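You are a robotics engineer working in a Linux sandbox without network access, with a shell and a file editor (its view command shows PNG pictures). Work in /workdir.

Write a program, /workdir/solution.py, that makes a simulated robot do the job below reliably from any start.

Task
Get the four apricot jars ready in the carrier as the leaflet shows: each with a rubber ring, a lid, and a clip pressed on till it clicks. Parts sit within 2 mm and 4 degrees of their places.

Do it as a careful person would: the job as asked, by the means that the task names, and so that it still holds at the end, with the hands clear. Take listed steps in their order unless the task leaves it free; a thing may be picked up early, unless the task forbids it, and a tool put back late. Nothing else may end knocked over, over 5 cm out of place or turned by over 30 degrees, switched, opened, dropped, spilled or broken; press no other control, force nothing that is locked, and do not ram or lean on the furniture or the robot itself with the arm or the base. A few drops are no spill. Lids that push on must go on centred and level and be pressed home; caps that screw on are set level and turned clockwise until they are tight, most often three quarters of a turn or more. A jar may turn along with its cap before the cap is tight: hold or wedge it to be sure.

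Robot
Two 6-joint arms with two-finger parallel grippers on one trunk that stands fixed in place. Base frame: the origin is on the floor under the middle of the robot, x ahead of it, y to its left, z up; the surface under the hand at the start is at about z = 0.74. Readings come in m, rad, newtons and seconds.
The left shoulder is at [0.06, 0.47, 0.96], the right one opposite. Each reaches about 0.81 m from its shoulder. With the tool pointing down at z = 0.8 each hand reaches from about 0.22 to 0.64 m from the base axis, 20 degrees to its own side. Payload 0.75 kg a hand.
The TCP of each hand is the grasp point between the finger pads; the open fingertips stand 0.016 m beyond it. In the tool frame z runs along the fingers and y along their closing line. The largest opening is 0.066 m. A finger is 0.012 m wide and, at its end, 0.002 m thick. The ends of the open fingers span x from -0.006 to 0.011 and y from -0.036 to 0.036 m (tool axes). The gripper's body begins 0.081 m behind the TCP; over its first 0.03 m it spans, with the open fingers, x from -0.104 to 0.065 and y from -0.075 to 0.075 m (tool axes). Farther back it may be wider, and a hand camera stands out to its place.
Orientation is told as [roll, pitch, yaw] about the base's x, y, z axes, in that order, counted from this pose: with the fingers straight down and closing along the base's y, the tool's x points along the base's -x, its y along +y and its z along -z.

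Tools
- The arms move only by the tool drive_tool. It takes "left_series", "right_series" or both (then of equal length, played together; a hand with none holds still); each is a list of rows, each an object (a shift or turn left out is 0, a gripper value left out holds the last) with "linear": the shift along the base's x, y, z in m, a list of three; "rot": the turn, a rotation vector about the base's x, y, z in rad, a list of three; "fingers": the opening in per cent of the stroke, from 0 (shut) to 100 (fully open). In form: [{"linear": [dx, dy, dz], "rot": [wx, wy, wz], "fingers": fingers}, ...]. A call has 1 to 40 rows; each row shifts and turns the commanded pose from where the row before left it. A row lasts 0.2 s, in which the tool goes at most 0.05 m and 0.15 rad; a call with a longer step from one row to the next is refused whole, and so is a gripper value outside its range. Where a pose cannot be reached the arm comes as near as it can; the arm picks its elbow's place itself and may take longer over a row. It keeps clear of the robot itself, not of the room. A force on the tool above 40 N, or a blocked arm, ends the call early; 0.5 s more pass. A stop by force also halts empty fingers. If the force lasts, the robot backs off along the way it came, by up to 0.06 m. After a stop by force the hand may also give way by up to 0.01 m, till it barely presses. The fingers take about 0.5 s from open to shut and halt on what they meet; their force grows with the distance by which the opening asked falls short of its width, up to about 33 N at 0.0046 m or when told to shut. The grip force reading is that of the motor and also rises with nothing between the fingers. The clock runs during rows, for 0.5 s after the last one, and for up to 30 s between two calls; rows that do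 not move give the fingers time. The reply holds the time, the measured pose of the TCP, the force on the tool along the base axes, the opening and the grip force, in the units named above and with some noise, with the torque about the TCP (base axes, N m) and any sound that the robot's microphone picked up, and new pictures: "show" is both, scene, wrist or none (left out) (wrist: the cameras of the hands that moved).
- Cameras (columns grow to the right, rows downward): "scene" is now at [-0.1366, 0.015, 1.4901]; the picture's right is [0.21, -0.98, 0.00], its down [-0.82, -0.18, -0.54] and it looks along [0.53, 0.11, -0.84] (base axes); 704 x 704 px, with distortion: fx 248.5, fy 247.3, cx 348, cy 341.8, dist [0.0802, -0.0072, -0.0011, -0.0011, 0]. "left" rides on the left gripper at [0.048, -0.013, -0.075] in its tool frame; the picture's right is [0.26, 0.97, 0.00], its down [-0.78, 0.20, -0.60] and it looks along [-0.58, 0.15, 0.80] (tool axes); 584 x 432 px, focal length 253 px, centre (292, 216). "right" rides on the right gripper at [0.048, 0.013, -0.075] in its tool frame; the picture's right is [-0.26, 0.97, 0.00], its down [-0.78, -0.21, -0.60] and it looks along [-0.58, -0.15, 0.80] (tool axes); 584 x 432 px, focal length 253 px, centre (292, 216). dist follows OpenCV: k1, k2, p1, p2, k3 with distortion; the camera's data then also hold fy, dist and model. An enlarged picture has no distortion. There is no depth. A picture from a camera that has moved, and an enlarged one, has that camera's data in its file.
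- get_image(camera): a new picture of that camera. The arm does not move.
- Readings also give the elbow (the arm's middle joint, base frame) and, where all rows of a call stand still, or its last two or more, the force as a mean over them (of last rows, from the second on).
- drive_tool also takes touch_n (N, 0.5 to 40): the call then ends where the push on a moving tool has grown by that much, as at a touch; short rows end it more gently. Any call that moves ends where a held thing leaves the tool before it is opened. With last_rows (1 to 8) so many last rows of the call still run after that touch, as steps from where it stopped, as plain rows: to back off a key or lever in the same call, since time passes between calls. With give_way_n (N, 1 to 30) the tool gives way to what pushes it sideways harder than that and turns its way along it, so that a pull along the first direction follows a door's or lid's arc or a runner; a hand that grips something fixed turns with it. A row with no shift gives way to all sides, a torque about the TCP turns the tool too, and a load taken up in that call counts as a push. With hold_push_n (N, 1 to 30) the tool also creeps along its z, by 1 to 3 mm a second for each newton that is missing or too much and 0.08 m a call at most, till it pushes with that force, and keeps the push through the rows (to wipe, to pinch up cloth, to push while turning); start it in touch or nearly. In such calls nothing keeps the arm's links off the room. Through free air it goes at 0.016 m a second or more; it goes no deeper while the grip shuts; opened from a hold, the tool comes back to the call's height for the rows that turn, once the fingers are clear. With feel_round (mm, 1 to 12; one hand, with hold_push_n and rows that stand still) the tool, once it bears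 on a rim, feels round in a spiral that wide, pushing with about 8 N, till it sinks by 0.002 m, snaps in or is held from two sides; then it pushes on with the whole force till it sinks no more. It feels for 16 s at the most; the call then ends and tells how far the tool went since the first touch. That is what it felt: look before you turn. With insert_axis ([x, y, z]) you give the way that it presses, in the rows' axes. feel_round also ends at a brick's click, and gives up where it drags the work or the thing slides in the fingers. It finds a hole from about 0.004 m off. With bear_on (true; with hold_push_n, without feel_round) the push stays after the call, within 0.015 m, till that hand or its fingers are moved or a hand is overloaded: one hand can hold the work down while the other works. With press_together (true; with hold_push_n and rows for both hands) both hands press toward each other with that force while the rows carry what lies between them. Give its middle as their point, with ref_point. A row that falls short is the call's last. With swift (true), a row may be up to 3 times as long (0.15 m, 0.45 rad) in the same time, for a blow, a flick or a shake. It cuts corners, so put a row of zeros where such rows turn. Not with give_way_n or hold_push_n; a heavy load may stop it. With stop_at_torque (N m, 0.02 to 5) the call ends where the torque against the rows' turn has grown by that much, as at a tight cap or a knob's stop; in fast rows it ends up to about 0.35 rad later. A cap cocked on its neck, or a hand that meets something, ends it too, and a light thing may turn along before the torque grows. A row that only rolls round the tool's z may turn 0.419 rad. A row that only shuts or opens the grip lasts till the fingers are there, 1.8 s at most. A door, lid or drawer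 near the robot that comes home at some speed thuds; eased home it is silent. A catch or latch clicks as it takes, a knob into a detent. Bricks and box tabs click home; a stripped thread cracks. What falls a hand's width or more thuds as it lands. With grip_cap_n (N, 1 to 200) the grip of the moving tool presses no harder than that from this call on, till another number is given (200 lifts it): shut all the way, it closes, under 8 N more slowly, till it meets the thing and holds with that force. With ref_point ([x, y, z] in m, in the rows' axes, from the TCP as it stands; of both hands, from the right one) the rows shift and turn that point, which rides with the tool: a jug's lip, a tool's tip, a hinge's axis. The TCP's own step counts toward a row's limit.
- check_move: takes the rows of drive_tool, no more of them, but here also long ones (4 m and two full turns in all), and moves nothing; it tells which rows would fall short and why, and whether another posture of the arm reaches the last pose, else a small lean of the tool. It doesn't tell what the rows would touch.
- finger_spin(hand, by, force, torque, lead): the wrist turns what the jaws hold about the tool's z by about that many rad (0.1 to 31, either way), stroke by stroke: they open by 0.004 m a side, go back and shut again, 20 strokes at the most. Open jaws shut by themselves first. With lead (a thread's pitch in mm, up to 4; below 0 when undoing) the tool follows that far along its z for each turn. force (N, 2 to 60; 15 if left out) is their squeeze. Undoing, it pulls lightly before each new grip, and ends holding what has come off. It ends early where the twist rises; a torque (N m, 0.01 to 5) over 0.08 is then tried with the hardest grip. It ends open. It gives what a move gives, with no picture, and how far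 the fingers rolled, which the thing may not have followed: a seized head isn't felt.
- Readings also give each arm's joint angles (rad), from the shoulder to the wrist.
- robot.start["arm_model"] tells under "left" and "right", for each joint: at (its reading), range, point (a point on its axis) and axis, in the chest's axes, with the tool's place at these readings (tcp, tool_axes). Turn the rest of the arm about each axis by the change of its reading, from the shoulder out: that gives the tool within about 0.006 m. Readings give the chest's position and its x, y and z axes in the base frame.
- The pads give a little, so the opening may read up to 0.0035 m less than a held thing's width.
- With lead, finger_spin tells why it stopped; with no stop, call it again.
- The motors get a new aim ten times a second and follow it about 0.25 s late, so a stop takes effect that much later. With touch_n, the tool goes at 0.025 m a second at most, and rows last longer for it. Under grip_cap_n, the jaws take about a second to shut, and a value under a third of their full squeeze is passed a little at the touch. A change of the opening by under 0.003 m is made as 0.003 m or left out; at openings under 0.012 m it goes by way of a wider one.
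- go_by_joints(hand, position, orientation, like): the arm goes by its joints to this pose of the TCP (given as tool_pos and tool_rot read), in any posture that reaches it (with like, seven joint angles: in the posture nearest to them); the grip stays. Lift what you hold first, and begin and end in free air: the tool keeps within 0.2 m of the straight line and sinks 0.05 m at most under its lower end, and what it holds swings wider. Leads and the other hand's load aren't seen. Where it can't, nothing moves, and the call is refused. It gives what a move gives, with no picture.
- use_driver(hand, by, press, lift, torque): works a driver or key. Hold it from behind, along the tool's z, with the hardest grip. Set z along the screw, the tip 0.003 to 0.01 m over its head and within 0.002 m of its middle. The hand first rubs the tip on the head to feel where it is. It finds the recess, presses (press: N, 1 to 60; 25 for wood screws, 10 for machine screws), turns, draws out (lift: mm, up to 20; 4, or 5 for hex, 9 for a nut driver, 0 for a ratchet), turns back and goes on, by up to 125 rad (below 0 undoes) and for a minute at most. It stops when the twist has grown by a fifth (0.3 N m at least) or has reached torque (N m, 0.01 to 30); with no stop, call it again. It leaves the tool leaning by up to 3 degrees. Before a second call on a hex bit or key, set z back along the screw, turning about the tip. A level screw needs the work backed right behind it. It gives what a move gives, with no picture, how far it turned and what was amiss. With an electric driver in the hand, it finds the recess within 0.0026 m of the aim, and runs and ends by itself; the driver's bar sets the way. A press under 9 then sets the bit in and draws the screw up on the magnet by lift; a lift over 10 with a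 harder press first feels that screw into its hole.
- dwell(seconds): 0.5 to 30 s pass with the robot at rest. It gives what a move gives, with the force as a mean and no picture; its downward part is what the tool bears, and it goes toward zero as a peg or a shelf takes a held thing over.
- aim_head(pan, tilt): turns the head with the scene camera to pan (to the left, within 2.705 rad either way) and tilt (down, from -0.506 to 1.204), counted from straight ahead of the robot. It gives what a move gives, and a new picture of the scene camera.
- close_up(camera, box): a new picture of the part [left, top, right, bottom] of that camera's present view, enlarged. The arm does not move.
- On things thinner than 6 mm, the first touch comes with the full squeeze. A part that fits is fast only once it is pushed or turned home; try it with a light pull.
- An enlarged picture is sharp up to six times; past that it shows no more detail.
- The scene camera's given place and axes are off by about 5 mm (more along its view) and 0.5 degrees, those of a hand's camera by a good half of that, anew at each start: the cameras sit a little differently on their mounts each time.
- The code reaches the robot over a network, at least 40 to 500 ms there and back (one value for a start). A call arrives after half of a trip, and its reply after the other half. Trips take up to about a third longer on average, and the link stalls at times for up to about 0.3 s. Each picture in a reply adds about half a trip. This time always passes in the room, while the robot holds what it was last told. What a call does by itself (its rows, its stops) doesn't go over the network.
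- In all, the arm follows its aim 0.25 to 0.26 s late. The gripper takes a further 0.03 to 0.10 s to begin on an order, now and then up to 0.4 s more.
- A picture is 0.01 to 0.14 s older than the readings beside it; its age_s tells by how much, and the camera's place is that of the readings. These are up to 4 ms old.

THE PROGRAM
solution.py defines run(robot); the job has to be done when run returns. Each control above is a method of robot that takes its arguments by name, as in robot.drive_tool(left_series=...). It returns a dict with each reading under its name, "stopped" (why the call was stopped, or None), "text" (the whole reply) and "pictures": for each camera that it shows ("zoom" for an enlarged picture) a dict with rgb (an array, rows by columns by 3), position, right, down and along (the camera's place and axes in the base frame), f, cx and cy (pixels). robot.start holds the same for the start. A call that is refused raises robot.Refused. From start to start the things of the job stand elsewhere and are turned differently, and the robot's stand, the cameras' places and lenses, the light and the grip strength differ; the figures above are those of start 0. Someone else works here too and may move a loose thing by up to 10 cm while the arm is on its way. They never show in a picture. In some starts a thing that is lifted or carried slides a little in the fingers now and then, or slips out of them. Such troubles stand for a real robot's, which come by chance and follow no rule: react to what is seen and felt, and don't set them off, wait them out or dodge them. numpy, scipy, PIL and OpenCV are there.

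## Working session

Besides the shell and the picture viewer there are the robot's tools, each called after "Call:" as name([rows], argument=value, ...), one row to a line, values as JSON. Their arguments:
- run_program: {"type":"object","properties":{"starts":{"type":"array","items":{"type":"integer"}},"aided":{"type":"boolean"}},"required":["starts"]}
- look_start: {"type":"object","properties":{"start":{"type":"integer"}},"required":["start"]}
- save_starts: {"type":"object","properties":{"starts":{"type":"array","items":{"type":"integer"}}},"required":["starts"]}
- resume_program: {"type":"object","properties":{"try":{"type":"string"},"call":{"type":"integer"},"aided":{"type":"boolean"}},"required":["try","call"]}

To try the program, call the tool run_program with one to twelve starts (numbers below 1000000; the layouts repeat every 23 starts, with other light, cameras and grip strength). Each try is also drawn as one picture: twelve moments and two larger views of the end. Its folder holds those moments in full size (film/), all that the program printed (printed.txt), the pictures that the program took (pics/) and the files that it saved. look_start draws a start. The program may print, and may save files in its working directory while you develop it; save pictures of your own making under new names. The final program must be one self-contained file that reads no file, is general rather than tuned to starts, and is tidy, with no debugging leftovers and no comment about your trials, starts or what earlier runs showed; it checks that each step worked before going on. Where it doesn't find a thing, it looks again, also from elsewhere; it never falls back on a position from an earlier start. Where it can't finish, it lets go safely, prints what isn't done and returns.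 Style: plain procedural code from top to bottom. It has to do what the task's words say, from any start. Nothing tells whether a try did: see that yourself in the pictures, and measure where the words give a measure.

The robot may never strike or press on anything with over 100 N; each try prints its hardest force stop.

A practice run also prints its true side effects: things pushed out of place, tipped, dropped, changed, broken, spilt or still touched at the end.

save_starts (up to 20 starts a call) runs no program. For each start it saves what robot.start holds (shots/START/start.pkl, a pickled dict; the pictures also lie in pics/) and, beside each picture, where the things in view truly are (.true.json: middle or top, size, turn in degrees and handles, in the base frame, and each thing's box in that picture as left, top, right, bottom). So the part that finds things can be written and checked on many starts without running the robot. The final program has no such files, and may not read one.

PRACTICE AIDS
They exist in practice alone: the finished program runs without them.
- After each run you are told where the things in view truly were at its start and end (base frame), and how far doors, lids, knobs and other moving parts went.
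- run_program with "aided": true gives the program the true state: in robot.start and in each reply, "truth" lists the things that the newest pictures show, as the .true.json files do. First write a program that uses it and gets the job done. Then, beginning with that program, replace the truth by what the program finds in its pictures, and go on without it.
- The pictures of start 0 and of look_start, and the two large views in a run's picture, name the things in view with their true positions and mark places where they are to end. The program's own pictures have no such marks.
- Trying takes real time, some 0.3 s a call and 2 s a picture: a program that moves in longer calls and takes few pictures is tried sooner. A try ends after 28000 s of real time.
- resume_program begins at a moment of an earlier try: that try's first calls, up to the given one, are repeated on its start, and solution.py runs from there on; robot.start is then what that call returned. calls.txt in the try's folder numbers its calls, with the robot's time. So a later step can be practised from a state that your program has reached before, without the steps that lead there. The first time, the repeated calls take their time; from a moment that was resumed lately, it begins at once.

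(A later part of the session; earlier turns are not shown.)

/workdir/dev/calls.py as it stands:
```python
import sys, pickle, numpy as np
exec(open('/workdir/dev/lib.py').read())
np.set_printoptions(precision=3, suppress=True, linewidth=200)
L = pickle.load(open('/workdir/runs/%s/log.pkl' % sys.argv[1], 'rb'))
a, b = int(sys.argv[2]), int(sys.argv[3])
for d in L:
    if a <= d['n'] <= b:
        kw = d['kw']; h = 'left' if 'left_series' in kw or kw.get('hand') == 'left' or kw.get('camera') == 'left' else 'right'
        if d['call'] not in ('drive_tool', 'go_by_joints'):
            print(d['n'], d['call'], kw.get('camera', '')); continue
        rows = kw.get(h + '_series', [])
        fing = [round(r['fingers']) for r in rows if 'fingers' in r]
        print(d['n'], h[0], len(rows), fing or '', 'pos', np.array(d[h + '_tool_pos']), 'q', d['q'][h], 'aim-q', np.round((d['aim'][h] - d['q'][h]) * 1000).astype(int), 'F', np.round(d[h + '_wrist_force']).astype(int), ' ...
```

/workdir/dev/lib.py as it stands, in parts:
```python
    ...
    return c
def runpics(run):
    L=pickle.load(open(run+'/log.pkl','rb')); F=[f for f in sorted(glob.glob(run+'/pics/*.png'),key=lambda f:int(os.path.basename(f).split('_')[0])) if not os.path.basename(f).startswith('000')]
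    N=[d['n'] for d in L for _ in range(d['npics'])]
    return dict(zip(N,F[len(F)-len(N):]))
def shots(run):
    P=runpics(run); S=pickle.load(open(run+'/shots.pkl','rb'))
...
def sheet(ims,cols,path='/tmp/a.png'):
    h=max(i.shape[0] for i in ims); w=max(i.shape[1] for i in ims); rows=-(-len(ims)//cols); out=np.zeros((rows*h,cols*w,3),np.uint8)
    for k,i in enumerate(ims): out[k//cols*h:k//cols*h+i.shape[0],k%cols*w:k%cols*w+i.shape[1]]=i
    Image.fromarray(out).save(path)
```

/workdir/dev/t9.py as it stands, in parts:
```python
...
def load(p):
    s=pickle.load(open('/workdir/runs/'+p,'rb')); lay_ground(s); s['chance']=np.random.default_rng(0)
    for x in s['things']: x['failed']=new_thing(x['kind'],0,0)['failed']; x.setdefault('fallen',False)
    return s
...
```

Call:
run_program(starts=[92,93,94,95,96,97,98,99,100,101,102,103])

```text
start 92: the program ran to its end; ended at 2857 s after 1363 calls; force stops 0; side effects: none; picture: runs/043_start92/film.png
truly, at the start (base frame, m): jar carrier middle [0.54, 0.025, 0.764], turned -90.0 degrees; apricot jar middle [0.615, 0.225, 0.798], turned -90.0 degrees; rubber ring middle [0.645, -0.14, 0.761], turned -90.0 degrees; tin lid middle [0.694, -0.31, 0.752], turned 29.0 degrees; apricot jar middle [0.622, 0.485, 0.768], turned -4.0 degrees; rubber ring middle [0.645, -0.215, 0.761], turned -90.0 degrees; tin lid middle [0.573, -0.305, 0.754], turned -90.0 degrees; apricot jar middle [0.525, 0.225, 0.798], turned -90.0 degrees; rubber ring middle [0.573, -0.14, 0.761], turned -90.0 degrees; tin lid middle [0.497, -0.305, 0.754], turned -90.0 degrees; apricot jar middle [0.521, 0.347, 0.798], turned -167.0 degrees; rubber ring middle [0.573, -0.215, 0.761], turned -90.0 degrees;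 tin lid middle [0.497, -0.225, 0.754], turned -90.0 degrees; spring clip middle [0.42, 0.176, 0.753], turned -91.0 degrees; spring clip middle [0.455, 0.26, 0.767], turned -90.0 degrees; spring clip middle [0.439, 0.386, 0.755], turned -113.0 degrees
truly, at the end (base frame, m): jar carrier middle [0.54, 0.025, 0.764], turned -90.0 degrees; apricot jar middle [0.495, -0.019, 0.806], turned 81.0 degrees; rubber ring middle [0.495, 0.07, 0.847], turned -31.0 degrees; tin lid middle [0.584, -0.02, 0.854], turned 58.0 degrees; apricot jar middle [0.495, 0.07, 0.806], turned -64.0 degrees; tin lid middle [0.492, 0.029, 0.784], turned -17.0 degrees; apricot jar middle [0.585, 0.071, 0.806], turned -32.0 degrees; tin lid middle [0.585, 0.07, 0.854], turned -5.0 degrees; apricot jar middle [0.585, -0.019, 0.806], turned -93.0 degrees; tin lid middle [0.495, -0.019, 0.854], turned -30.0 degrees; spring clip middle [0.42, 0.176, 0.753], turned -91.0 degrees; spring clip middle [0.585, 0.071, 0.854], turned 89.0 degrees; spring clip middle [0.495, -0.019, 0.854], turned 90.0 degrees; spring clip middle [0.585, -0.019, 0.854], turned 90.0 degrees
Setback: the lid does not sit right
Setback: the lid does not go into its place
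Setback: the lid is not where it seemed to be
Setback: the ring is not where it was put
Setback: the jar is not where it was put
Setback: no lid is found
Setback: no lid is found
Setback: no lid is found
Setback: no lid is found
Setback: the clip is no longer there
Not done: the near left pocket has no lid; the near left pocket has no clip

start 93: the program ran to its end; ended at 2314 s after 1110 calls; force stops 0; side effects: none; picture: runs/043_start93/film.png
truly, at the start (base frame, m): jar carrier middle [0.54, -0.025, 0.764], turned -90.0 degrees; apricot jar middle [0.768, 0.247, 0.768], turned -98.0 degrees; rubber ring middle [0.645, -0.19, 0.761], turned -90.0 degrees; tin lid middle [0.656, -0.366, 0.754], turned 5.0 degrees; apricot jar middle [0.546, 0.191, 0.798], turned -89.0 degrees; rubber ring middle [0.645, -0.265, 0.761], turned -90.0 degrees; tin lid middle [0.573, -0.355, 0.754], turned -90.0 degrees; apricot jar middle [0.653, 0.353, 0.798], turned -47.0 degrees; rubber ring middle [0.573, -0.19, 0.761], turned -90.0 degrees; tin lid middle [0.478, -0.388, 0.754], turned 75.0 degrees; apricot jar middle [0.522, 0.285, 0.798], turned -136.0 degrees; rubber ring middle [0.573, -0.265, 0.761], turned -90.0 degrees; tin lid middle [0.477, -0.241, 0.754], turned -12.0 degrees; spring clip middle [0.455, 0.135, 0.767], turned -90.0 degrees; spring clip middle [0.405, 0.31, 0.746], turned -84.0 degrees; spring clip middle [0.455, 0.285, 0.767], turned -90.0 degrees
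truly, at the end (base frame, m): jar carrier middle [0.54, -0.025, 0.764], turned -90.0 degrees; apricot jar middle [0.495, 0.02, 0.806], turned -78.0 degrees; rubber ring middle [0.495, 0.02, 0.847], turned -29.0 degrees; tin lid middle [0.584, -0.07, 0.854], turned 67.0 degrees; apricot jar middle [0.585, 0.02, 0.806], turned -135.0 degrees; tin lid middle [0.585, 0.021, 0.854], turned 29.0 degrees; apricot jar middle [0.495, -0.07, 0.806], turned -48.0 degrees; tin lid middle [0.494, -0.07, 0.854], turned 151.0 degrees; apricot jar middle [0.585, -0.07, 0.806], turned 89.0 degrees; tin lid middle [0.496, 0.02, 0.854], turned 94.0 degrees; spring clip middle [0.585, 0.02, 0.854], turned -90.0 degrees; spring clip middle [0.585, -0.07, 0.854], turned 90.0 degrees; spring clip middle [0.495, -0.07, 0.854], turned 91.0 degrees; spring clip middle [0.495, 0.02, 0.854], turned 90.0 degrees
Setback: the fingers do not come down around the clip
All four jars are ready in the carrier.

start 94: the program ran to its end; ended at 2174 s after 1137 calls; force stops 0; side effects: none; picture: runs/043_start94/film.png
truly, at the start (base frame, m): jar carrier middle [0.54, 0.075, 0.764], turned -90.0 degrees; apricot jar middle [0.606, 0.537, 0.768], turned 1.0 degrees; rubber ring middle [0.645, -0.09, 0.761], turned -90.0 degrees; tin lid middle [0.678, -0.259, 0.754], turned -23.0 degrees; apricot jar middle [0.615, 0.365, 0.798], turned -90.0 degrees; rubber ring middle [0.645, -0.165, 0.761], turned -90.0 degrees; tin lid middle [0.57, -0.278, 0.754], turned -1.0 degrees; apricot jar middle [0.772, 0.344, 0.768], turned -96.0 degrees; rubber ring middle [0.573, -0.09, 0.761], turned -90.0 degrees; tin lid middle [0.485, -0.271, 0.754], turned -109.0 degrees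; apricot jar middle [0.525, 0.365, 0.798], turned -90.0 degrees; rubber ring middle [0.573, -0.165, 0.761], turned -90.0 degrees; tin lid middle [0.428, -0.168, 0.754], turned -120.0 degrees; spring clip middle [0.599, 0.288, 0.755], turned 13.0 degrees; spring clip middle [0.455, 0.31, 0.767], turned -90.0 degrees; spring clip middle [0.397, 0.385, 0.752], turned -18.0 degrees
truly, at the end (base frame, m): jar carrier middle [0.54, 0.075, 0.764], turned -90.0 degrees; apricot jar middle [0.495, 0.03, 0.806], turned -154.0 degrees; tin lid middle [0.495, 0.12, 0.854], turned 33.0 degrees; apricot jar middle [0.585, 0.12, 0.806], turned -123.0 degrees; tin lid middle [0.585, 0.03, 0.854], turned 89.0 degrees; apricot jar middle [0.495, 0.12, 0.806], turned 163.0 degrees; rubber ring middle [0.495, 0.03, 0.847], turned -123.0 degrees; tin lid middle [0.495, 0.03, 0.854], turned -32.0 degrees; apricot jar middle [0.585, 0.03, 0.806], turned -60.0 degrees; rubber ring middle [0.585, 0.12, 0.847], turned 72.0 degrees; tin lid middle [0.586, 0.12, 0.854], turned -19.0 degrees; spring clip middle [0.495, 0.03, 0.854], turned 89.0 degrees; spring clip middle [0.585, 0.12, 0.854], turned 90.0 degrees; spring clip middle [0.585, 0.03, 0.854], turned 90.0 degrees; spring clip middle [0.495, 0.12, 0.854], turned 89.0 degrees
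Setback: stopped in row 2 (right hand): the held thing left the tool; the commanded pose is now the measured one
All four jars are ready in the carrier.

start 95: the program ran to its end; ended at 1742 s after 829 calls; force stops 0; side effects: none; picture: runs/043_start95/film.png
truly, at the start (base frame, m): jar carrier middle [0.54, 0.025, 0.764], turned -90.0 degrees; apricot jar middle [0.614, 0.271, 0.798], turned 31.0 degrees; rubber ring middle [0.645, -0.14, 0.761], turned -90.0 degrees; tin lid middle [0.698, -0.31, 0.752], turned 109.0 degrees; apricot jar middle [0.644, 0.359, 0.798], turned 103.0 degrees; rubber ring middle [0.645, -0.215, 0.761], turned -90.0 degrees; tin lid middle [0.416, -0.2, 0.752], turned 23.0 degrees; apricot jar middle [0.525, 0.225, 0.798], turned -90.0 degrees; rubber ring middle [0.573, -0.14, 0.761], turned -90.0 degrees; tin lid middle [0.555, -0.313, 0.754], turned 61.0 degrees; apricot jar middle [0.513, 0.479, 0.768], turned 3.0 degrees; rubber ring middle [0.573, -0.215, 0.761], turned -90.0 degrees; tin lid middle [0.497, -0.225, 0.754], turned -90.0 degrees; spring clip middle [0.455, 0.185, 0.767], turned -90.0 degrees; spring clip middle [0.402, 0.31, 0.751], turned -23.0 degrees; spring clip middle [0.426, 0.375, 0.755], turned 25.0 degrees
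truly, at the end (base frame, m): jar carrier middle [0.54, 0.025, 0.764], turned -90.0 degrees; apricot jar middle [0.586, 0.069, 0.806], turned 47.0 degrees; tin lid middle [0.585, -0.02, 0.854], turned 169.0 degrees; apricot jar middle [0.585, -0.019, 0.806], turned -30.0 degrees; tin lid middle [0.586, 0.07, 0.854], turned -117.0 degrees; apricot jar middle [0.705, 0.135, 0.769], turned 171.0 degrees; rubber ring middle [0.573, -0.14, 0.761], turned -90.0 degrees; tin lid middle [0.555, -0.313, 0.754], turned 61.0 degrees; apricot jar middle [0.495, -0.02, 0.806], turned -140.0 degrees; tin lid middle [0.495, -0.02, 0.854], turned -40.0 degrees; spring clip middle [0.586, 0.069, 0.854], turned -91.0 degrees; spring clip middle [0.402, 0.31, 0.751], turned -23.0 degrees; spring clip middle [0.495, -0.02, 0.854], turned 89.0 degrees; spring clip middle [0.585, -0.019, 0.854], turned -90.0 degrees
Setback: no grip reaches the jar
Setback: no grip reaches the jar
Setback: no grip reaches the jar
Setback: no grip reaches the jar
Setback: no grip reaches the jar
Setback: no grip reaches the jar
Setback: no grip reaches the jar
Setback: no grip reaches the jar
Setback: no grip reaches the jar
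Setback: no grip reaches the jar
Setback: no grip reaches the jar
Setback: no grip reaches the jar
Not done: the near left pocket has no jar; the near left pocket has no ring; the near left pocket has no lid; the near left pocket has no clip

start 96: the program ran to its end; ended at 1771 s after 923 calls; force stops 0; side effects: none; picture: runs/043_start96/film.png
truly, at the start (base frame, m): jar carrier middle [0.54, -0.025, 0.764], turned -90.0 degrees; apricot jar middle [0.615, 0.207, 0.798], turned -118.0 degrees; rubber ring middle [0.645, -0.19, 0.761], turned -90.0 degrees; tin lid middle [0.614, -0.338, 0.754], turned 175.0 degrees; apricot jar middle [0.763, 0.301, 0.768], turned 90.0 degrees; rubber ring middle [0.645, -0.265, 0.761], turned -90.0 degrees; tin lid middle [0.409, -0.302, 0.751], turned 73.0 degrees; apricot jar middle [0.525, 0.175, 0.798], turned -90.0 degrees; rubber ring middle [0.573, -0.19, 0.761], turned -90.0 degrees; tin lid middle [0.497, -0.355, 0.754], turned -90.0 degrees; apricot jar middle [0.52, 0.301, 0.798], turned 52.0 degrees; rubber ring middle [0.573, -0.265, 0.761], turned -90.0 degrees; tin lid middle [0.497, -0.275, 0.754], turned -90.0 degrees; spring clip middle [0.455, 0.135, 0.767], turned -90.0 degrees; spring clip middle [0.354, 0.221, 0.746], turned -89.0 degrees; spring clip middle [0.431, 0.323, 0.755], turned 28.0 degrees
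truly, at the end (base frame, m): jar carrier middle [0.54, -0.025, 0.764], turned -90.0 degrees; apricot jar middle [0.495, -0.07, 0.806], turned -86.0 degrees; tin lid middle [0.585, -0.069, 0.854], turned -124.0 degrees; apricot jar middle [0.495, 0.02, 0.806], turned 130.0 degrees; tin lid middle [0.495, -0.07, 0.854], turned -109.0 degrees; apricot jar middle [0.585, 0.021, 0.806], turned -131.0 degrees; tin lid middle [0.495, 0.021, 0.854], turned 104.0 degrees; apricot jar middle [0.585, -0.07, 0.806], turned -50.0 degrees; tin lid middle [0.586, 0.021, 0.854], turned 1.0 degrees; spring clip middle [0.495, 0.02, 0.854], turned -90.0 degrees; spring clip middle [0.495, -0.071, 0.854], turned 90.0 degrees; spring clip middle [0.585, 0.021, 0.854], turned 90.0 degrees; spring clip middle [0.585, -0.07, 0.854], turned 91.0 degrees
Setback: stopped in row 5 (left hand): the held thing left the tool; the commanded pose is now the measured one
Setback: stopped in row 5 (right hand): the held thing left the tool; the commanded pose is now the measured one
Setback: the lid is not where it seemed to be
All four jars are ready in the carrier.

start 97: the program ran to its end; ended at 1911 s after 987 calls; force stops 0; side effects: none; picture: runs/043_start97/film.png
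truly, at the start (base frame, m): jar carrier middle [0.54, 0.025, 0.764], turned -90.0 degrees; apricot jar middle [0.676, 0.302, 0.798], turned 141.0 degrees; rubber ring middle [0.645, -0.14, 0.761], turned -90.0 degrees; tin lid middle [0.668, -0.293, 0.754], turned -115.0 degrees; apricot jar middle [0.559, 0.319, 0.798], turned 167.0 degrees; rubber ring middle [0.645, -0.215, 0.761], turned -90.0 degrees; tin lid middle [0.573, -0.305, 0.754], turned -90.0 degrees; apricot jar middle [0.525, 0.225, 0.798], turned -90.0 degrees; rubber ring middle [0.573, -0.14, 0.761], turned -90.0 degrees; tin lid middle [0.497, -0.305, 0.754], turned -90.0 degrees; apricot jar middle [0.639, 0.486, 0.769], turned 177.0 degrees; rubber ring middle [0.573, -0.215, 0.761], turned -90.0 degrees; tin lid middle [0.419, -0.207, 0.753], turned 116.0 degrees; spring clip middle [0.454, 0.234, 0.755], turned 32.0 degrees; spring clip middle [0.305, 0.216, 0.746], turned -168.0 degrees; spring clip middle [0.474, 0.346, 0.755], turned 99.0 degrees
truly, at the end (base frame, m): jar carrier middle [0.54, 0.025, 0.764], turned -90.0 degrees; apricot jar middle [0.586, 0.07, 0.806], turned 155.0 degrees; tin lid middle [0.496, 0.07, 0.854], turned -26.0 degrees; apricot jar middle [0.495, -0.02, 0.806], turned -138.0 degrees; tin lid middle [0.586, 0.07, 0.854], turned -1.0 degrees; apricot jar middle [0.586, -0.02, 0.806], turned -135.0 degrees; tin lid middle [0.495, -0.02, 0.854], turned 5.0 degrees; apricot jar middle [0.496, 0.07, 0.806], turned 81.0 degrees; tin lid middle [0.586, -0.021, 0.854], turned -35.0 degrees; spring clip middle [0.586, 0.07, 0.854], turned 89.0 degrees; spring clip middle [0.496, 0.07, 0.854], turned 90.0 degrees; spring clip middle [0.495, -0.02, 0.854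], turned 90.0 degrees; spring clip middle [0.586, -0.02, 0.854], turned -90.0 degrees
Setback: stopped in row 6 (left hand): the held thing left the tool; the commanded pose is now the measured one
Setback: stopped in row 4 (right hand): the held thing left the tool; the commanded pose is now the measured one
Setback: the lid is no longer there
All four jars are ready in the carrier.

start 98: the program ran to its end; ended at 1568 s after 790 calls; force stops 0; side effects: none; picture: runs/043_start98/film.png
truly, at the start (base frame, m): jar carrier middle [0.54, 0.025, 0.764], turned -90.0 degrees; apricot jar middle [0.612, 0.236, 0.798], turned -2.0 degrees; rubber ring middle [0.645, -0.14, 0.761], turned -90.0 degrees; tin lid middle [0.692, -0.298, 0.753], turned -84.0 degrees; apricot jar middle [0.657, 0.36, 0.798], turned 112.0 degrees; rubber ring middle [0.645, -0.215, 0.761], turned -90.0 degrees; tin lid middle [0.573, -0.305, 0.754], turned -90.0 degrees; apricot jar middle [0.525, 0.225, 0.798], turned -90.0 degrees; rubber ring middle [0.573, -0.14, 0.761], turned -90.0 degrees; tin lid middle [0.497, -0.305, 0.754], turned -90.0 degrees; apricot jar middle [0.553, 0.348, 0.798], turned -104.0 degrees; rubber ring middle [0.573, -0.215, 0.761], turned -90.0 degrees; tin lid middle [0.44, -0.212, 0.754], turned -80.0 degrees; spring clip middle [0.455, 0.185, 0.767], turned -90.0 degrees; spring clip middle [0.455, 0.26, 0.767], turned -90.0 degrees; spring clip middle [0.486, 0.388, 0.755], turned -72.0 degrees
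truly, at the end (base frame, m): jar carrier middle [0.54, 0.025, 0.764], turned -90.0 degrees; apricot jar middle [0.586, 0.071, 0.806], turned 73.0 degrees; tin lid middle [0.585, -0.02, 0.854], turned -53.0 degrees; apricot jar middle [0.495, -0.019, 0.806], turned 53.0 degrees; tin lid middle [0.585, 0.071, 0.854], turned 1.0 degrees; apricot jar middle [0.496, 0.07, 0.806], turned 44.0 degrees; tin lid middle [0.495, -0.02, 0.854], turned 0.0 degrees; apricot jar middle [0.585, -0.019, 0.806], turned 2.0 degrees; tin lid middle [0.496, 0.07, 0.854], turned -156.0 degrees; spring clip middle [0.495, -0.019, 0.854], turned -90.0 degrees; spring clip middle [0.586, 0.071, 0.854], turned 90.0 degrees; spring clip middle [0.496, 0.07, 0.854], turned 90.0 degrees; spring clip middle [0.585, -0.019, 0.854], turned 90.0 degrees
Setback: the fingers do not come down around the clip
All four jars are ready in the carrier.

start 99: the program ran to its end; ended at 2261 s after 1113 calls; force stops 0; side effects: none; picture: runs/043_start99/film.png
truly, at the start (base frame, m): jar carrier middle [0.54, 0.025, 0.764], turned -90.0 degrees; apricot jar middle [0.615, 0.225, 0.798], turned -90.0 degrees; rubber ring middle [0.645, -0.14, 0.761], turned -90.0 degrees; tin lid middle [0.645, -0.305, 0.754], turned -90.0 degrees; apricot jar middle [0.613, 0.392, 0.798], turned -176.0 degrees; rubber ring middle [0.645, -0.215, 0.761], turned -90.0 degrees; tin lid middle [0.573, -0.305, 0.754], turned -90.0 degrees; apricot jar middle [0.525, 0.225, 0.798], turned -90.0 degrees; rubber ring middle [0.573, -0.14, 0.761], turned -90.0 degrees; tin lid middle [0.497, -0.305, 0.754], turned -90.0 degrees; apricot jar middle [0.523, 0.48, 0.768], turned 2.0 degrees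; rubber ring middle [0.573, -0.215, 0.761], turned -90.0 degrees; tin lid middle [0.415, -0.194, 0.752], turned -166.0 degrees; spring clip middle [0.455, 0.185, 0.767], turned -90.0 degrees; spring clip middle [0.464, 0.292, 0.755], turned 173.0 degrees; spring clip middle [0.421, 0.39, 0.753], turned -66.0 degrees
truly, at the end (base frame, m): jar carrier middle [0.54, 0.025, 0.764], turned -90.0 degrees; apricot jar middle [0.585, 0.07, 0.806], turned -139.0 degrees; tin lid middle [0.494, -0.02, 0.854], turned 29.0 degrees; apricot jar middle [0.495, -0.02, 0.806], turned 63.0 degrees; tin lid middle [0.495, 0.07, 0.854], turned 0.0 degrees; apricot jar middle [0.585, -0.019, 0.806], turned 149.0 degrees; tin lid middle [0.585, 0.069, 0.854], turned -1.0 degrees; apricot jar middle [0.495, 0.071, 0.806], turned -72.0 degrees; tin lid middle [0.585, -0.02, 0.854], turned 45.0 degrees; spring clip middle [0.585, 0.07, 0.854], turned -91.0 degrees; spring clip middle [0.585, -0.019, 0.854], turned 90.0 degrees; spring clip middle [0.495, -0.02, 0.854], turned 90.0 degrees; spring clip middle [0.495, 0.071, 0.854], turned 90.0 degrees
Setback: the jar does not go into its place
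Setback: stopped in row 8 (left hand): the held thing left the tool; the commanded pose is now the measured one
Setback: the ring does not sit right
All four jars are ready in the carrier.

start 100: the program ran to its end; ended at 1994 s after 1004 calls; force stops 0; side effects: none; picture: runs/043_start100/film.png
truly, at the start (base frame, m): jar carrier middle [0.54, 0.025, 0.764], turned -90.0 degrees; apricot jar middle [0.53, 0.314, 0.798], turned -62.0 degrees; rubber ring middle [0.645, -0.14, 0.761], turned -90.0 degrees; tin lid middle [0.645, -0.305, 0.754], turned -90.0 degrees; apricot jar middle [0.64, 0.225, 0.798], turned 49.0 degrees; rubber ring middle [0.645, -0.215, 0.761], turned -90.0 degrees; tin lid middle [0.573, -0.305, 0.754], turned -90.0 degrees; apricot jar middle [0.525, 0.225, 0.798], turned -90.0 degrees; rubber ring middle [0.573, -0.14, 0.761], turned -90.0 degrees; tin lid middle [0.497, -0.305, 0.754], turned -90.0 degrees; apricot jar middle [0.656, 0.477, 0.769], turned -5.0 degrees; rubber ring middle [0.573, -0.215, 0.761], turned -90.0 degrees; tin lid middle [0.473, -0.22, 0.754], turned -79.0 degrees; spring clip middle [0.552, 0.418, 0.752], turned 11.0 degrees; spring clip middle [0.395, 0.317, 0.755], turned -119.0 degrees; spring clip middle [0.407, 0.235, 0.753], turned 42.0 degrees
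truly, at the end (base frame, m): jar carrier middle [0.54, 0.025, 0.764], turned -90.0 degrees; apricot jar middle [0.585, -0.021, 0.806], turned 90.0 degrees; tin lid middle [0.585, -0.02, 0.854], turned -13.0 degrees; apricot jar middle [0.585, 0.07, 0.806], turned 77.0 degrees; tin lid middle [0.495, 0.07, 0.854], turned 31.0 degrees; apricot jar middle [0.494, -0.02, 0.806], turned -44.0 degrees; tin lid middle [0.585, 0.07, 0.854], turned -134.0 degrees; apricot jar middle [0.495, 0.07, 0.806], turned -58.0 degrees; tin lid middle [0.494, -0.02, 0.854], turned -139.0 degrees; spring clip middle [0.585, 0.07, 0.854], turned 90.0 degrees; spring clip middle [0.495, 0.07, 0.854], turned -90.0 degrees; spring clip middle [0.494, -0.02, 0.854], turned 90.0 degrees; spring clip middle [0.585, -0.021, 0.854], turned 90.0 degrees
All four jars are ready in the carrier.

start 101: the program ran to its end; ended at 2256 s after 1083 calls; force stops 0; side effects: none; picture: runs/043_start101/film.png
truly, at the start (base frame, m): jar carrier middle [0.54, 0.125, 0.764], turned -90.0 degrees; apricot jar middle [0.615, 0.325, 0.798], turned -90.0 degrees; rubber ring middle [0.645, -0.04, 0.761], turned -90.0 degrees; tin lid middle [0.645, -0.205, 0.754], turned -90.0 degrees; apricot jar middle [0.681, 0.474, 0.798], turned 107.0 degrees; rubber ring middle [0.645, -0.115, 0.761], turned -90.0 degrees; tin lid middle [0.573, -0.205, 0.754], turned -90.0 degrees; apricot jar middle [0.525, 0.325, 0.798], turned -90.0 degrees; rubber ring middle [0.573, -0.04, 0.761], turned -90.0 degrees; tin lid middle [0.497, -0.205, 0.754], turned -90.0 degrees; apricot jar middle [0.532, 0.501, 0.798], turned 97.0 degrees; rubber ring middle [0.573, -0.115, 0.761], turned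 -90.0 degrees; tin lid middle [0.411, -0.141, 0.751], turned -116.0 degrees; spring clip middle [0.408, 0.321, 0.752], turned -29.0 degrees; spring clip middle [0.401, 0.498, 0.746], turned -92.0 degrees; spring clip middle [0.466, 0.399, 0.755], turned -173.0 degrees
truly, at the end (base frame, m): jar carrier middle [0.54, 0.125, 0.764], turned -90.0 degrees; apricot jar middle [0.586, 0.08, 0.806], turned -17.0 degrees; tin lid middle [0.496, 0.17, 0.854], turned 45.0 degrees; apricot jar middle [0.496, 0.17, 0.806], turned 153.0 degrees; tin lid middle [0.495, 0.08, 0.854], turned -18.0 degrees; apricot jar middle [0.495, 0.08, 0.806], turned -1.0 degrees; tin lid middle [0.585, 0.17, 0.854], turned 31.0 degrees; apricot jar middle [0.585, 0.17, 0.806], turned 128.0 degrees; tin lid middle [0.586, 0.08, 0.854], turned -30.0 degrees; spring clip middle [0.495, 0.08, 0.854], turned 90.0 degrees; spring clip middle [0.496, 0.17, 0.854], turned 90.0 degrees; spring clip middle [0.586, 0.08, 0.854], turned 90.0 degrees; spring clip middle [0.585, 0.17, 0.854], turned 90.0 degrees
All four jars are ready in the carrier.

start 102: the program ran to its end; ended at 2373 s after 1149 calls; force stops 0; side effects: none; picture: runs/043_start102/film.png
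truly, at the start (base frame, m): jar carrier middle [0.54, 0.025, 0.764], turned -90.0 degrees; apricot jar middle [0.762, 0.337, 0.768], turned -90.0 degrees; rubber ring middle [0.645, -0.14, 0.761], turned -90.0 degrees; tin lid middle [0.687, -0.291, 0.754], turned 3.0 degrees; apricot jar middle [0.603, 0.313, 0.798], turned -164.0 degrees; rubber ring middle [0.645, -0.215, 0.761], turned -90.0 degrees; tin lid middle [0.608, -0.309, 0.754], turned 70.0 degrees; apricot jar middle [0.525, 0.225, 0.798], turned -90.0 degrees; rubber ring middle [0.573, -0.14, 0.761], turned -90.0 degrees; tin lid middle [0.497, -0.305, 0.754], turned -90.0 degrees; apricot jar middle [0.525, 0.315, 0.798], turned -90.0 degrees; rubber ring middle [0.573, -0.215, 0.761], turned -90.0 degrees; tin lid middle [0.415, -0.212, 0.752], turned -11.0 degrees; spring clip middle [0.455, 0.185, 0.767], turned -90.0 degrees; spring clip middle [0.398, 0.359, 0.746], turned -89.0 degrees; spring clip middle [0.485, 0.397, 0.755], turned 167.0 degrees
truly, at the end (base frame, m): jar carrier middle [0.54, 0.025, 0.764], turned -90.0 degrees; apricot jar middle [0.496, 0.071, 0.806], turned -145.0 degrees; tin lid middle [0.585, 0.07, 0.854], turned 47.0 degrees; apricot jar middle [0.584, 0.07, 0.806], turned -136.0 degrees; tin lid middle [0.495, -0.02, 0.854], turned 58.0 degrees; apricot jar middle [0.495, -0.021, 0.806], turned -91.0 degrees; tin lid middle [0.584, -0.02, 0.854], turned -122.0 degrees; apricot jar middle [0.585, -0.02, 0.806], turned 151.0 degrees; tin lid middle [0.496, 0.07, 0.854], turned -146.0 degrees; spring clip middle [0.584, 0.07, 0.854], turned -91.0 degrees; spring clip middle [0.496, 0.071, 0.854], turned 89.0 degrees; spring clip middle [0.585, -0.02,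 0.854], turned 91.0 degrees; spring clip middle [0.495, -0.021, 0.854], turned 90.0 degrees
Setback: the ring does not sit right
All four jars are ready in the carrier.

start 103: the program ran to its end; ended at 1873 s after 983 calls; force stops 0; side effects: none; picture: runs/043_start103/film.png
truly, at the start (base frame, m): jar carrier middle [0.54, 0.025, 0.764], turned -90.0 degrees; apricot jar middle [0.771, 0.311, 0.768], turned -88.0 degrees; rubber ring middle [0.645, -0.14, 0.761], turned -90.0 degrees; tin lid middle [0.645, -0.305, 0.754], turned -90.0 degrees; apricot jar middle [0.654, 0.401, 0.798], turned -85.0 degrees; rubber ring middle [0.645, -0.215, 0.761], turned -90.0 degrees; tin lid middle [0.573, -0.305, 0.754], turned -90.0 degrees; apricot jar middle [0.57, 0.491, 0.768], turned -3.0 degrees; rubber ring middle [0.573, -0.14, 0.761], turned -90.0 degrees; tin lid middle [0.497, -0.305, 0.754], turned -90.0 degrees; apricot jar middle [0.525, 0.315, 0.798], turned -90.0 degrees; rubber ring middle [0.573, -0.215, 0.761], turned -90.0 degrees; tin lid middle [0.416, -0.21, 0.752], turned -115.0 degrees; spring clip middle [0.523, 0.237, 0.755], turned 111.0 degrees; spring clip middle [0.417, 0.393, 0.753], turned -14.0 degrees; spring clip middle [0.455, 0.335, 0.767], turned -90.0 degrees
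truly, at the end (base frame, m): jar carrier middle [0.54, 0.025, 0.764], turned -90.0 degrees; apricot jar middle [0.495, 0.069, 0.806], turned -12.0 degrees; tin lid middle [0.495, 0.069, 0.854], turned 12.0 degrees; apricot jar middle [0.585, -0.02, 0.806], turned 81.0 degrees; tin lid middle [0.585, 0.07, 0.854], turned 0.0 degrees; apricot jar middle [0.495, -0.02, 0.806], turned -35.0 degrees; tin lid middle [0.495, -0.02, 0.854], turned 166.0 degrees; apricot jar middle [0.585, 0.069, 0.806], turned -110.0 degrees; tin lid middle [0.585, -0.02, 0.854], turned 96.0 degrees; spring clip middle [0.585, 0.069, 0.854], turned 90.0 degrees; spring clip middle [0.495, 0.069, 0.854], turned 89.0 degrees; spring clip middle [0.495, -0.02, 0.854], turned 90.0 degrees; spring clip middle [0.585, -0.02, 0.854], turned 90.0 degrees
Setback: the ring does not sit right
Setback: the clip does not go into its place
All four jars are ready in the carrier.
```

View /workdir/runs/043_start95/film.png

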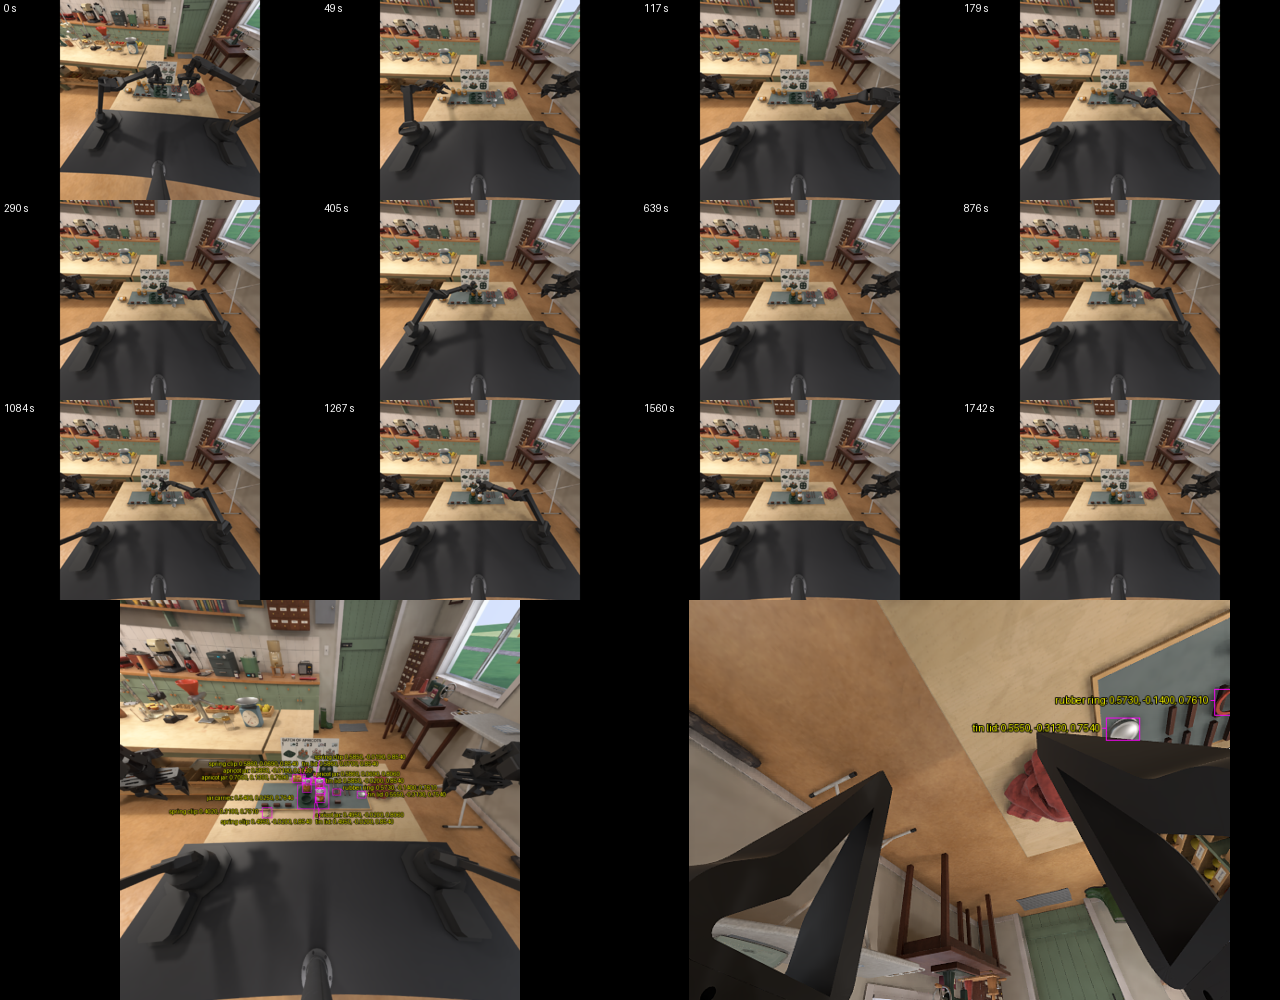

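```bash
cd /workdir; ls runs/043_start95; ls runs/043_start95/pics | head -5; ls runs/043_start95/pics/*.png | wc -l; head -3 runs/043_start95/calls.txt; cat dev/pics.py; cat dev/mont.py
```

```text
calls.txt
film
film.png
pics
printed.txt
solution.py
000_left.json
000_left.png
000_right.json
000_right.png
000_scene.json
225
1 0.8 s go_by_joints
2 5.3 s drive_tool
3 6.2 s go_by_joints
exec(open('/workdir/dev/lib.py').read())
run='/workdir/runs/'+sys.argv[1]; P=runpics(run); ims=[]
scale=float(os.environ.get('S',0.6)); cols=int(os.environ.get('C',4))
for a in sys.argv[2:]:
    lo,hi=(map(int,a.split('-'))) if '-' in a else (int(a),int(a))
    for n in sorted(P):
        if lo<=n<=hi:
            im=np.array(Image.open(P[n]).convert('RGB')); f=scale*584/im.shape[1]; im=cv2.resize(im,None,fx=f,fy=f,interpolation=cv2.INTER_AREA)
            cv2.putText(im,str(n),(3,14),0,0.5,(255,255,0),1,cv2.LINE_AA); ims.append(im)
sheet(ims,cols)
import sys
from PIL import Image, ImageDraw
def mont(files,out='/tmp/a.png',cols=3,w=470,label=True):
    ims=[Image.open(f).convert('RGB') if isinstance(f,str) else Image.fromarray(f) for f in files]
    ims=[i.resize((w,int(i.size[1]*w/i.size[0])),Image.LANCZOS) for i in ims]
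    hs=[max(i.size[1] for i in ims[k:k+cols]) for k in range(0,len(ims),cols)]
    W=Image.new('RGB',(w*min(cols,len(ims)),sum(hs)));D=ImageDraw.Draw(W)
    for k,i in enumerate(ims):
        xy=((k%cols)*w,sum(hs[:k//cols]));W.paste(i,xy)
        if label: D.text((xy[0]+3,xy[1]+2),files[k].split('/')[-1] if isinstance(files[k],str) else str(k),fill=(255,255,0))
    W.save(out)
if __name__=='__main__':
    mont(sys.argv[3:],cols=int(sys.argv[1]),w=int(sys.argv[2]))
```

```bash
cd /workdir && python3 - <<'E'
s=open('dev/lib.py').read()
s=s.replace("""def runpics(run):
    L=pickle.load(open(run+'/log.pkl','rb')); F=[f for f in sorted(glob.glob(run+'/pics/*.png'),key=lambda f:int(os.path.basename(f).split('_')[0])) if not os.path.basename(f).startswith('000')]
    N=[d['n'] for d in L for _ in range(d['npics'])]
""","""def runpics(run):
    F=[f for f in sorted(glob.glob(run+'/pics/*.png'),key=lambda f:int(os.path.basename(f).split('_')[0])) if not os.path.basename(f).startswith('000')]
    if os.path.exists(run+'/log.pkl'): N=[d['n'] for d in pickle.load(open(run+'/log.pkl','rb')) for _ in range(d['npics'])]
    else: N=[int(l.split()[0]) for l in open(run+'/calls.txt') if l.split()[-1] in ('close_up','get_image','aim_head')]
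""")
open('dev/lib.py','w').write(s)
E
cat > dev/surv.py <<'E'
# surv.py RUN from to [k]: the k-th tile of each survey
exec(open('/workdir/dev/lib.py').read())
run='/workdir/runs/'+sys.argv[1]; P=runpics(run); ims=[]; lo,hi=int(sys.argv[2]),int(sys.argv[3]); ks=[int(k) for k in sys.argv[4:]] or [0,1]
sc=[n for n in sorted(P) if Image.open(P[n]).size[0]==Image.open(P[n]).size[1]]
for n in sc:
    if lo<=n<=hi and n-1 not in sc and n+2 in sc:
        im=np.hstack([cv2.resize(np.array(Image.open(P[n+k]).convert('RGB')),(int(os.environ.get('W',230)),)*2,interpolation=cv2.INTER_AREA) for k in ks])
        cv2.putText(im,str(n),(3,14),0,0.5,(255,255,0),1,cv2.LINE_AA); ims.append(im)
sheet(ims,int(os.environ.get('C',3)))
E
python3 dev/surv.py 043_start95 0 260
```

```text
(no output)
```

View /tmp/a.png

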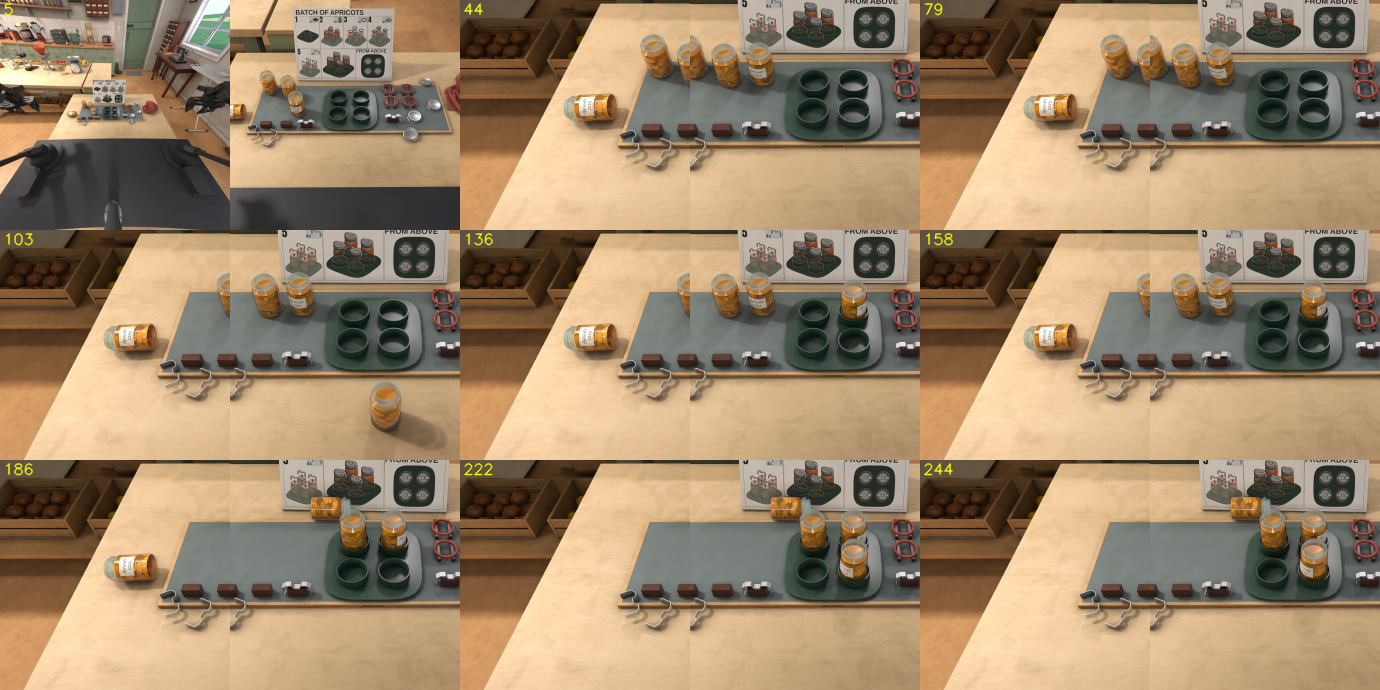

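```bash
cd /workdir && ls runs | tail -15 && cat runs/043_start95/printed.txt | head -40 && python3 dev/calls.py 043_start95 156 188
```

```text
042_start88
042_start90
042_start91
043_start100
043_start101
043_start102
043_start103
043_start92
043_start93
043_start94
043_start95
043_start96
043_start97
043_start98
043_start99
Setback: no grip reaches the jar
Setback: no grip reaches the jar
Setback: no grip reaches the jar
Setback: no grip reaches the jar
Setback: no grip reaches the jar
Setback: no grip reaches the jar
Setback: no grip reaches the jar
Setback: no grip reaches the jar
Setback: no grip reaches the jar
Setback: no grip reaches the jar
Setback: no grip reaches the jar
Setback: no grip reaches the jar
Not done: the near left pocket has no jar; the near left pocket has no ring; the near left pocket has no lid; the near left pocket has no clipTraceback (most recent call last):
  File "/workdir/dev/calls.py", line 4, in <module>
    L = pickle.load(open('/workdir/runs/%s/log.pkl' % sys.argv[1], 'rb'))
                    ~~~~^^^^^^^^^^^^^^^^^^^^^^^^^^^^^^^^^^^^^^^^^^^^^^^^
FileNotFoundError: [Errno 2] No such file or directory: '/workdir/runs/043_start95/log.pkl'
```

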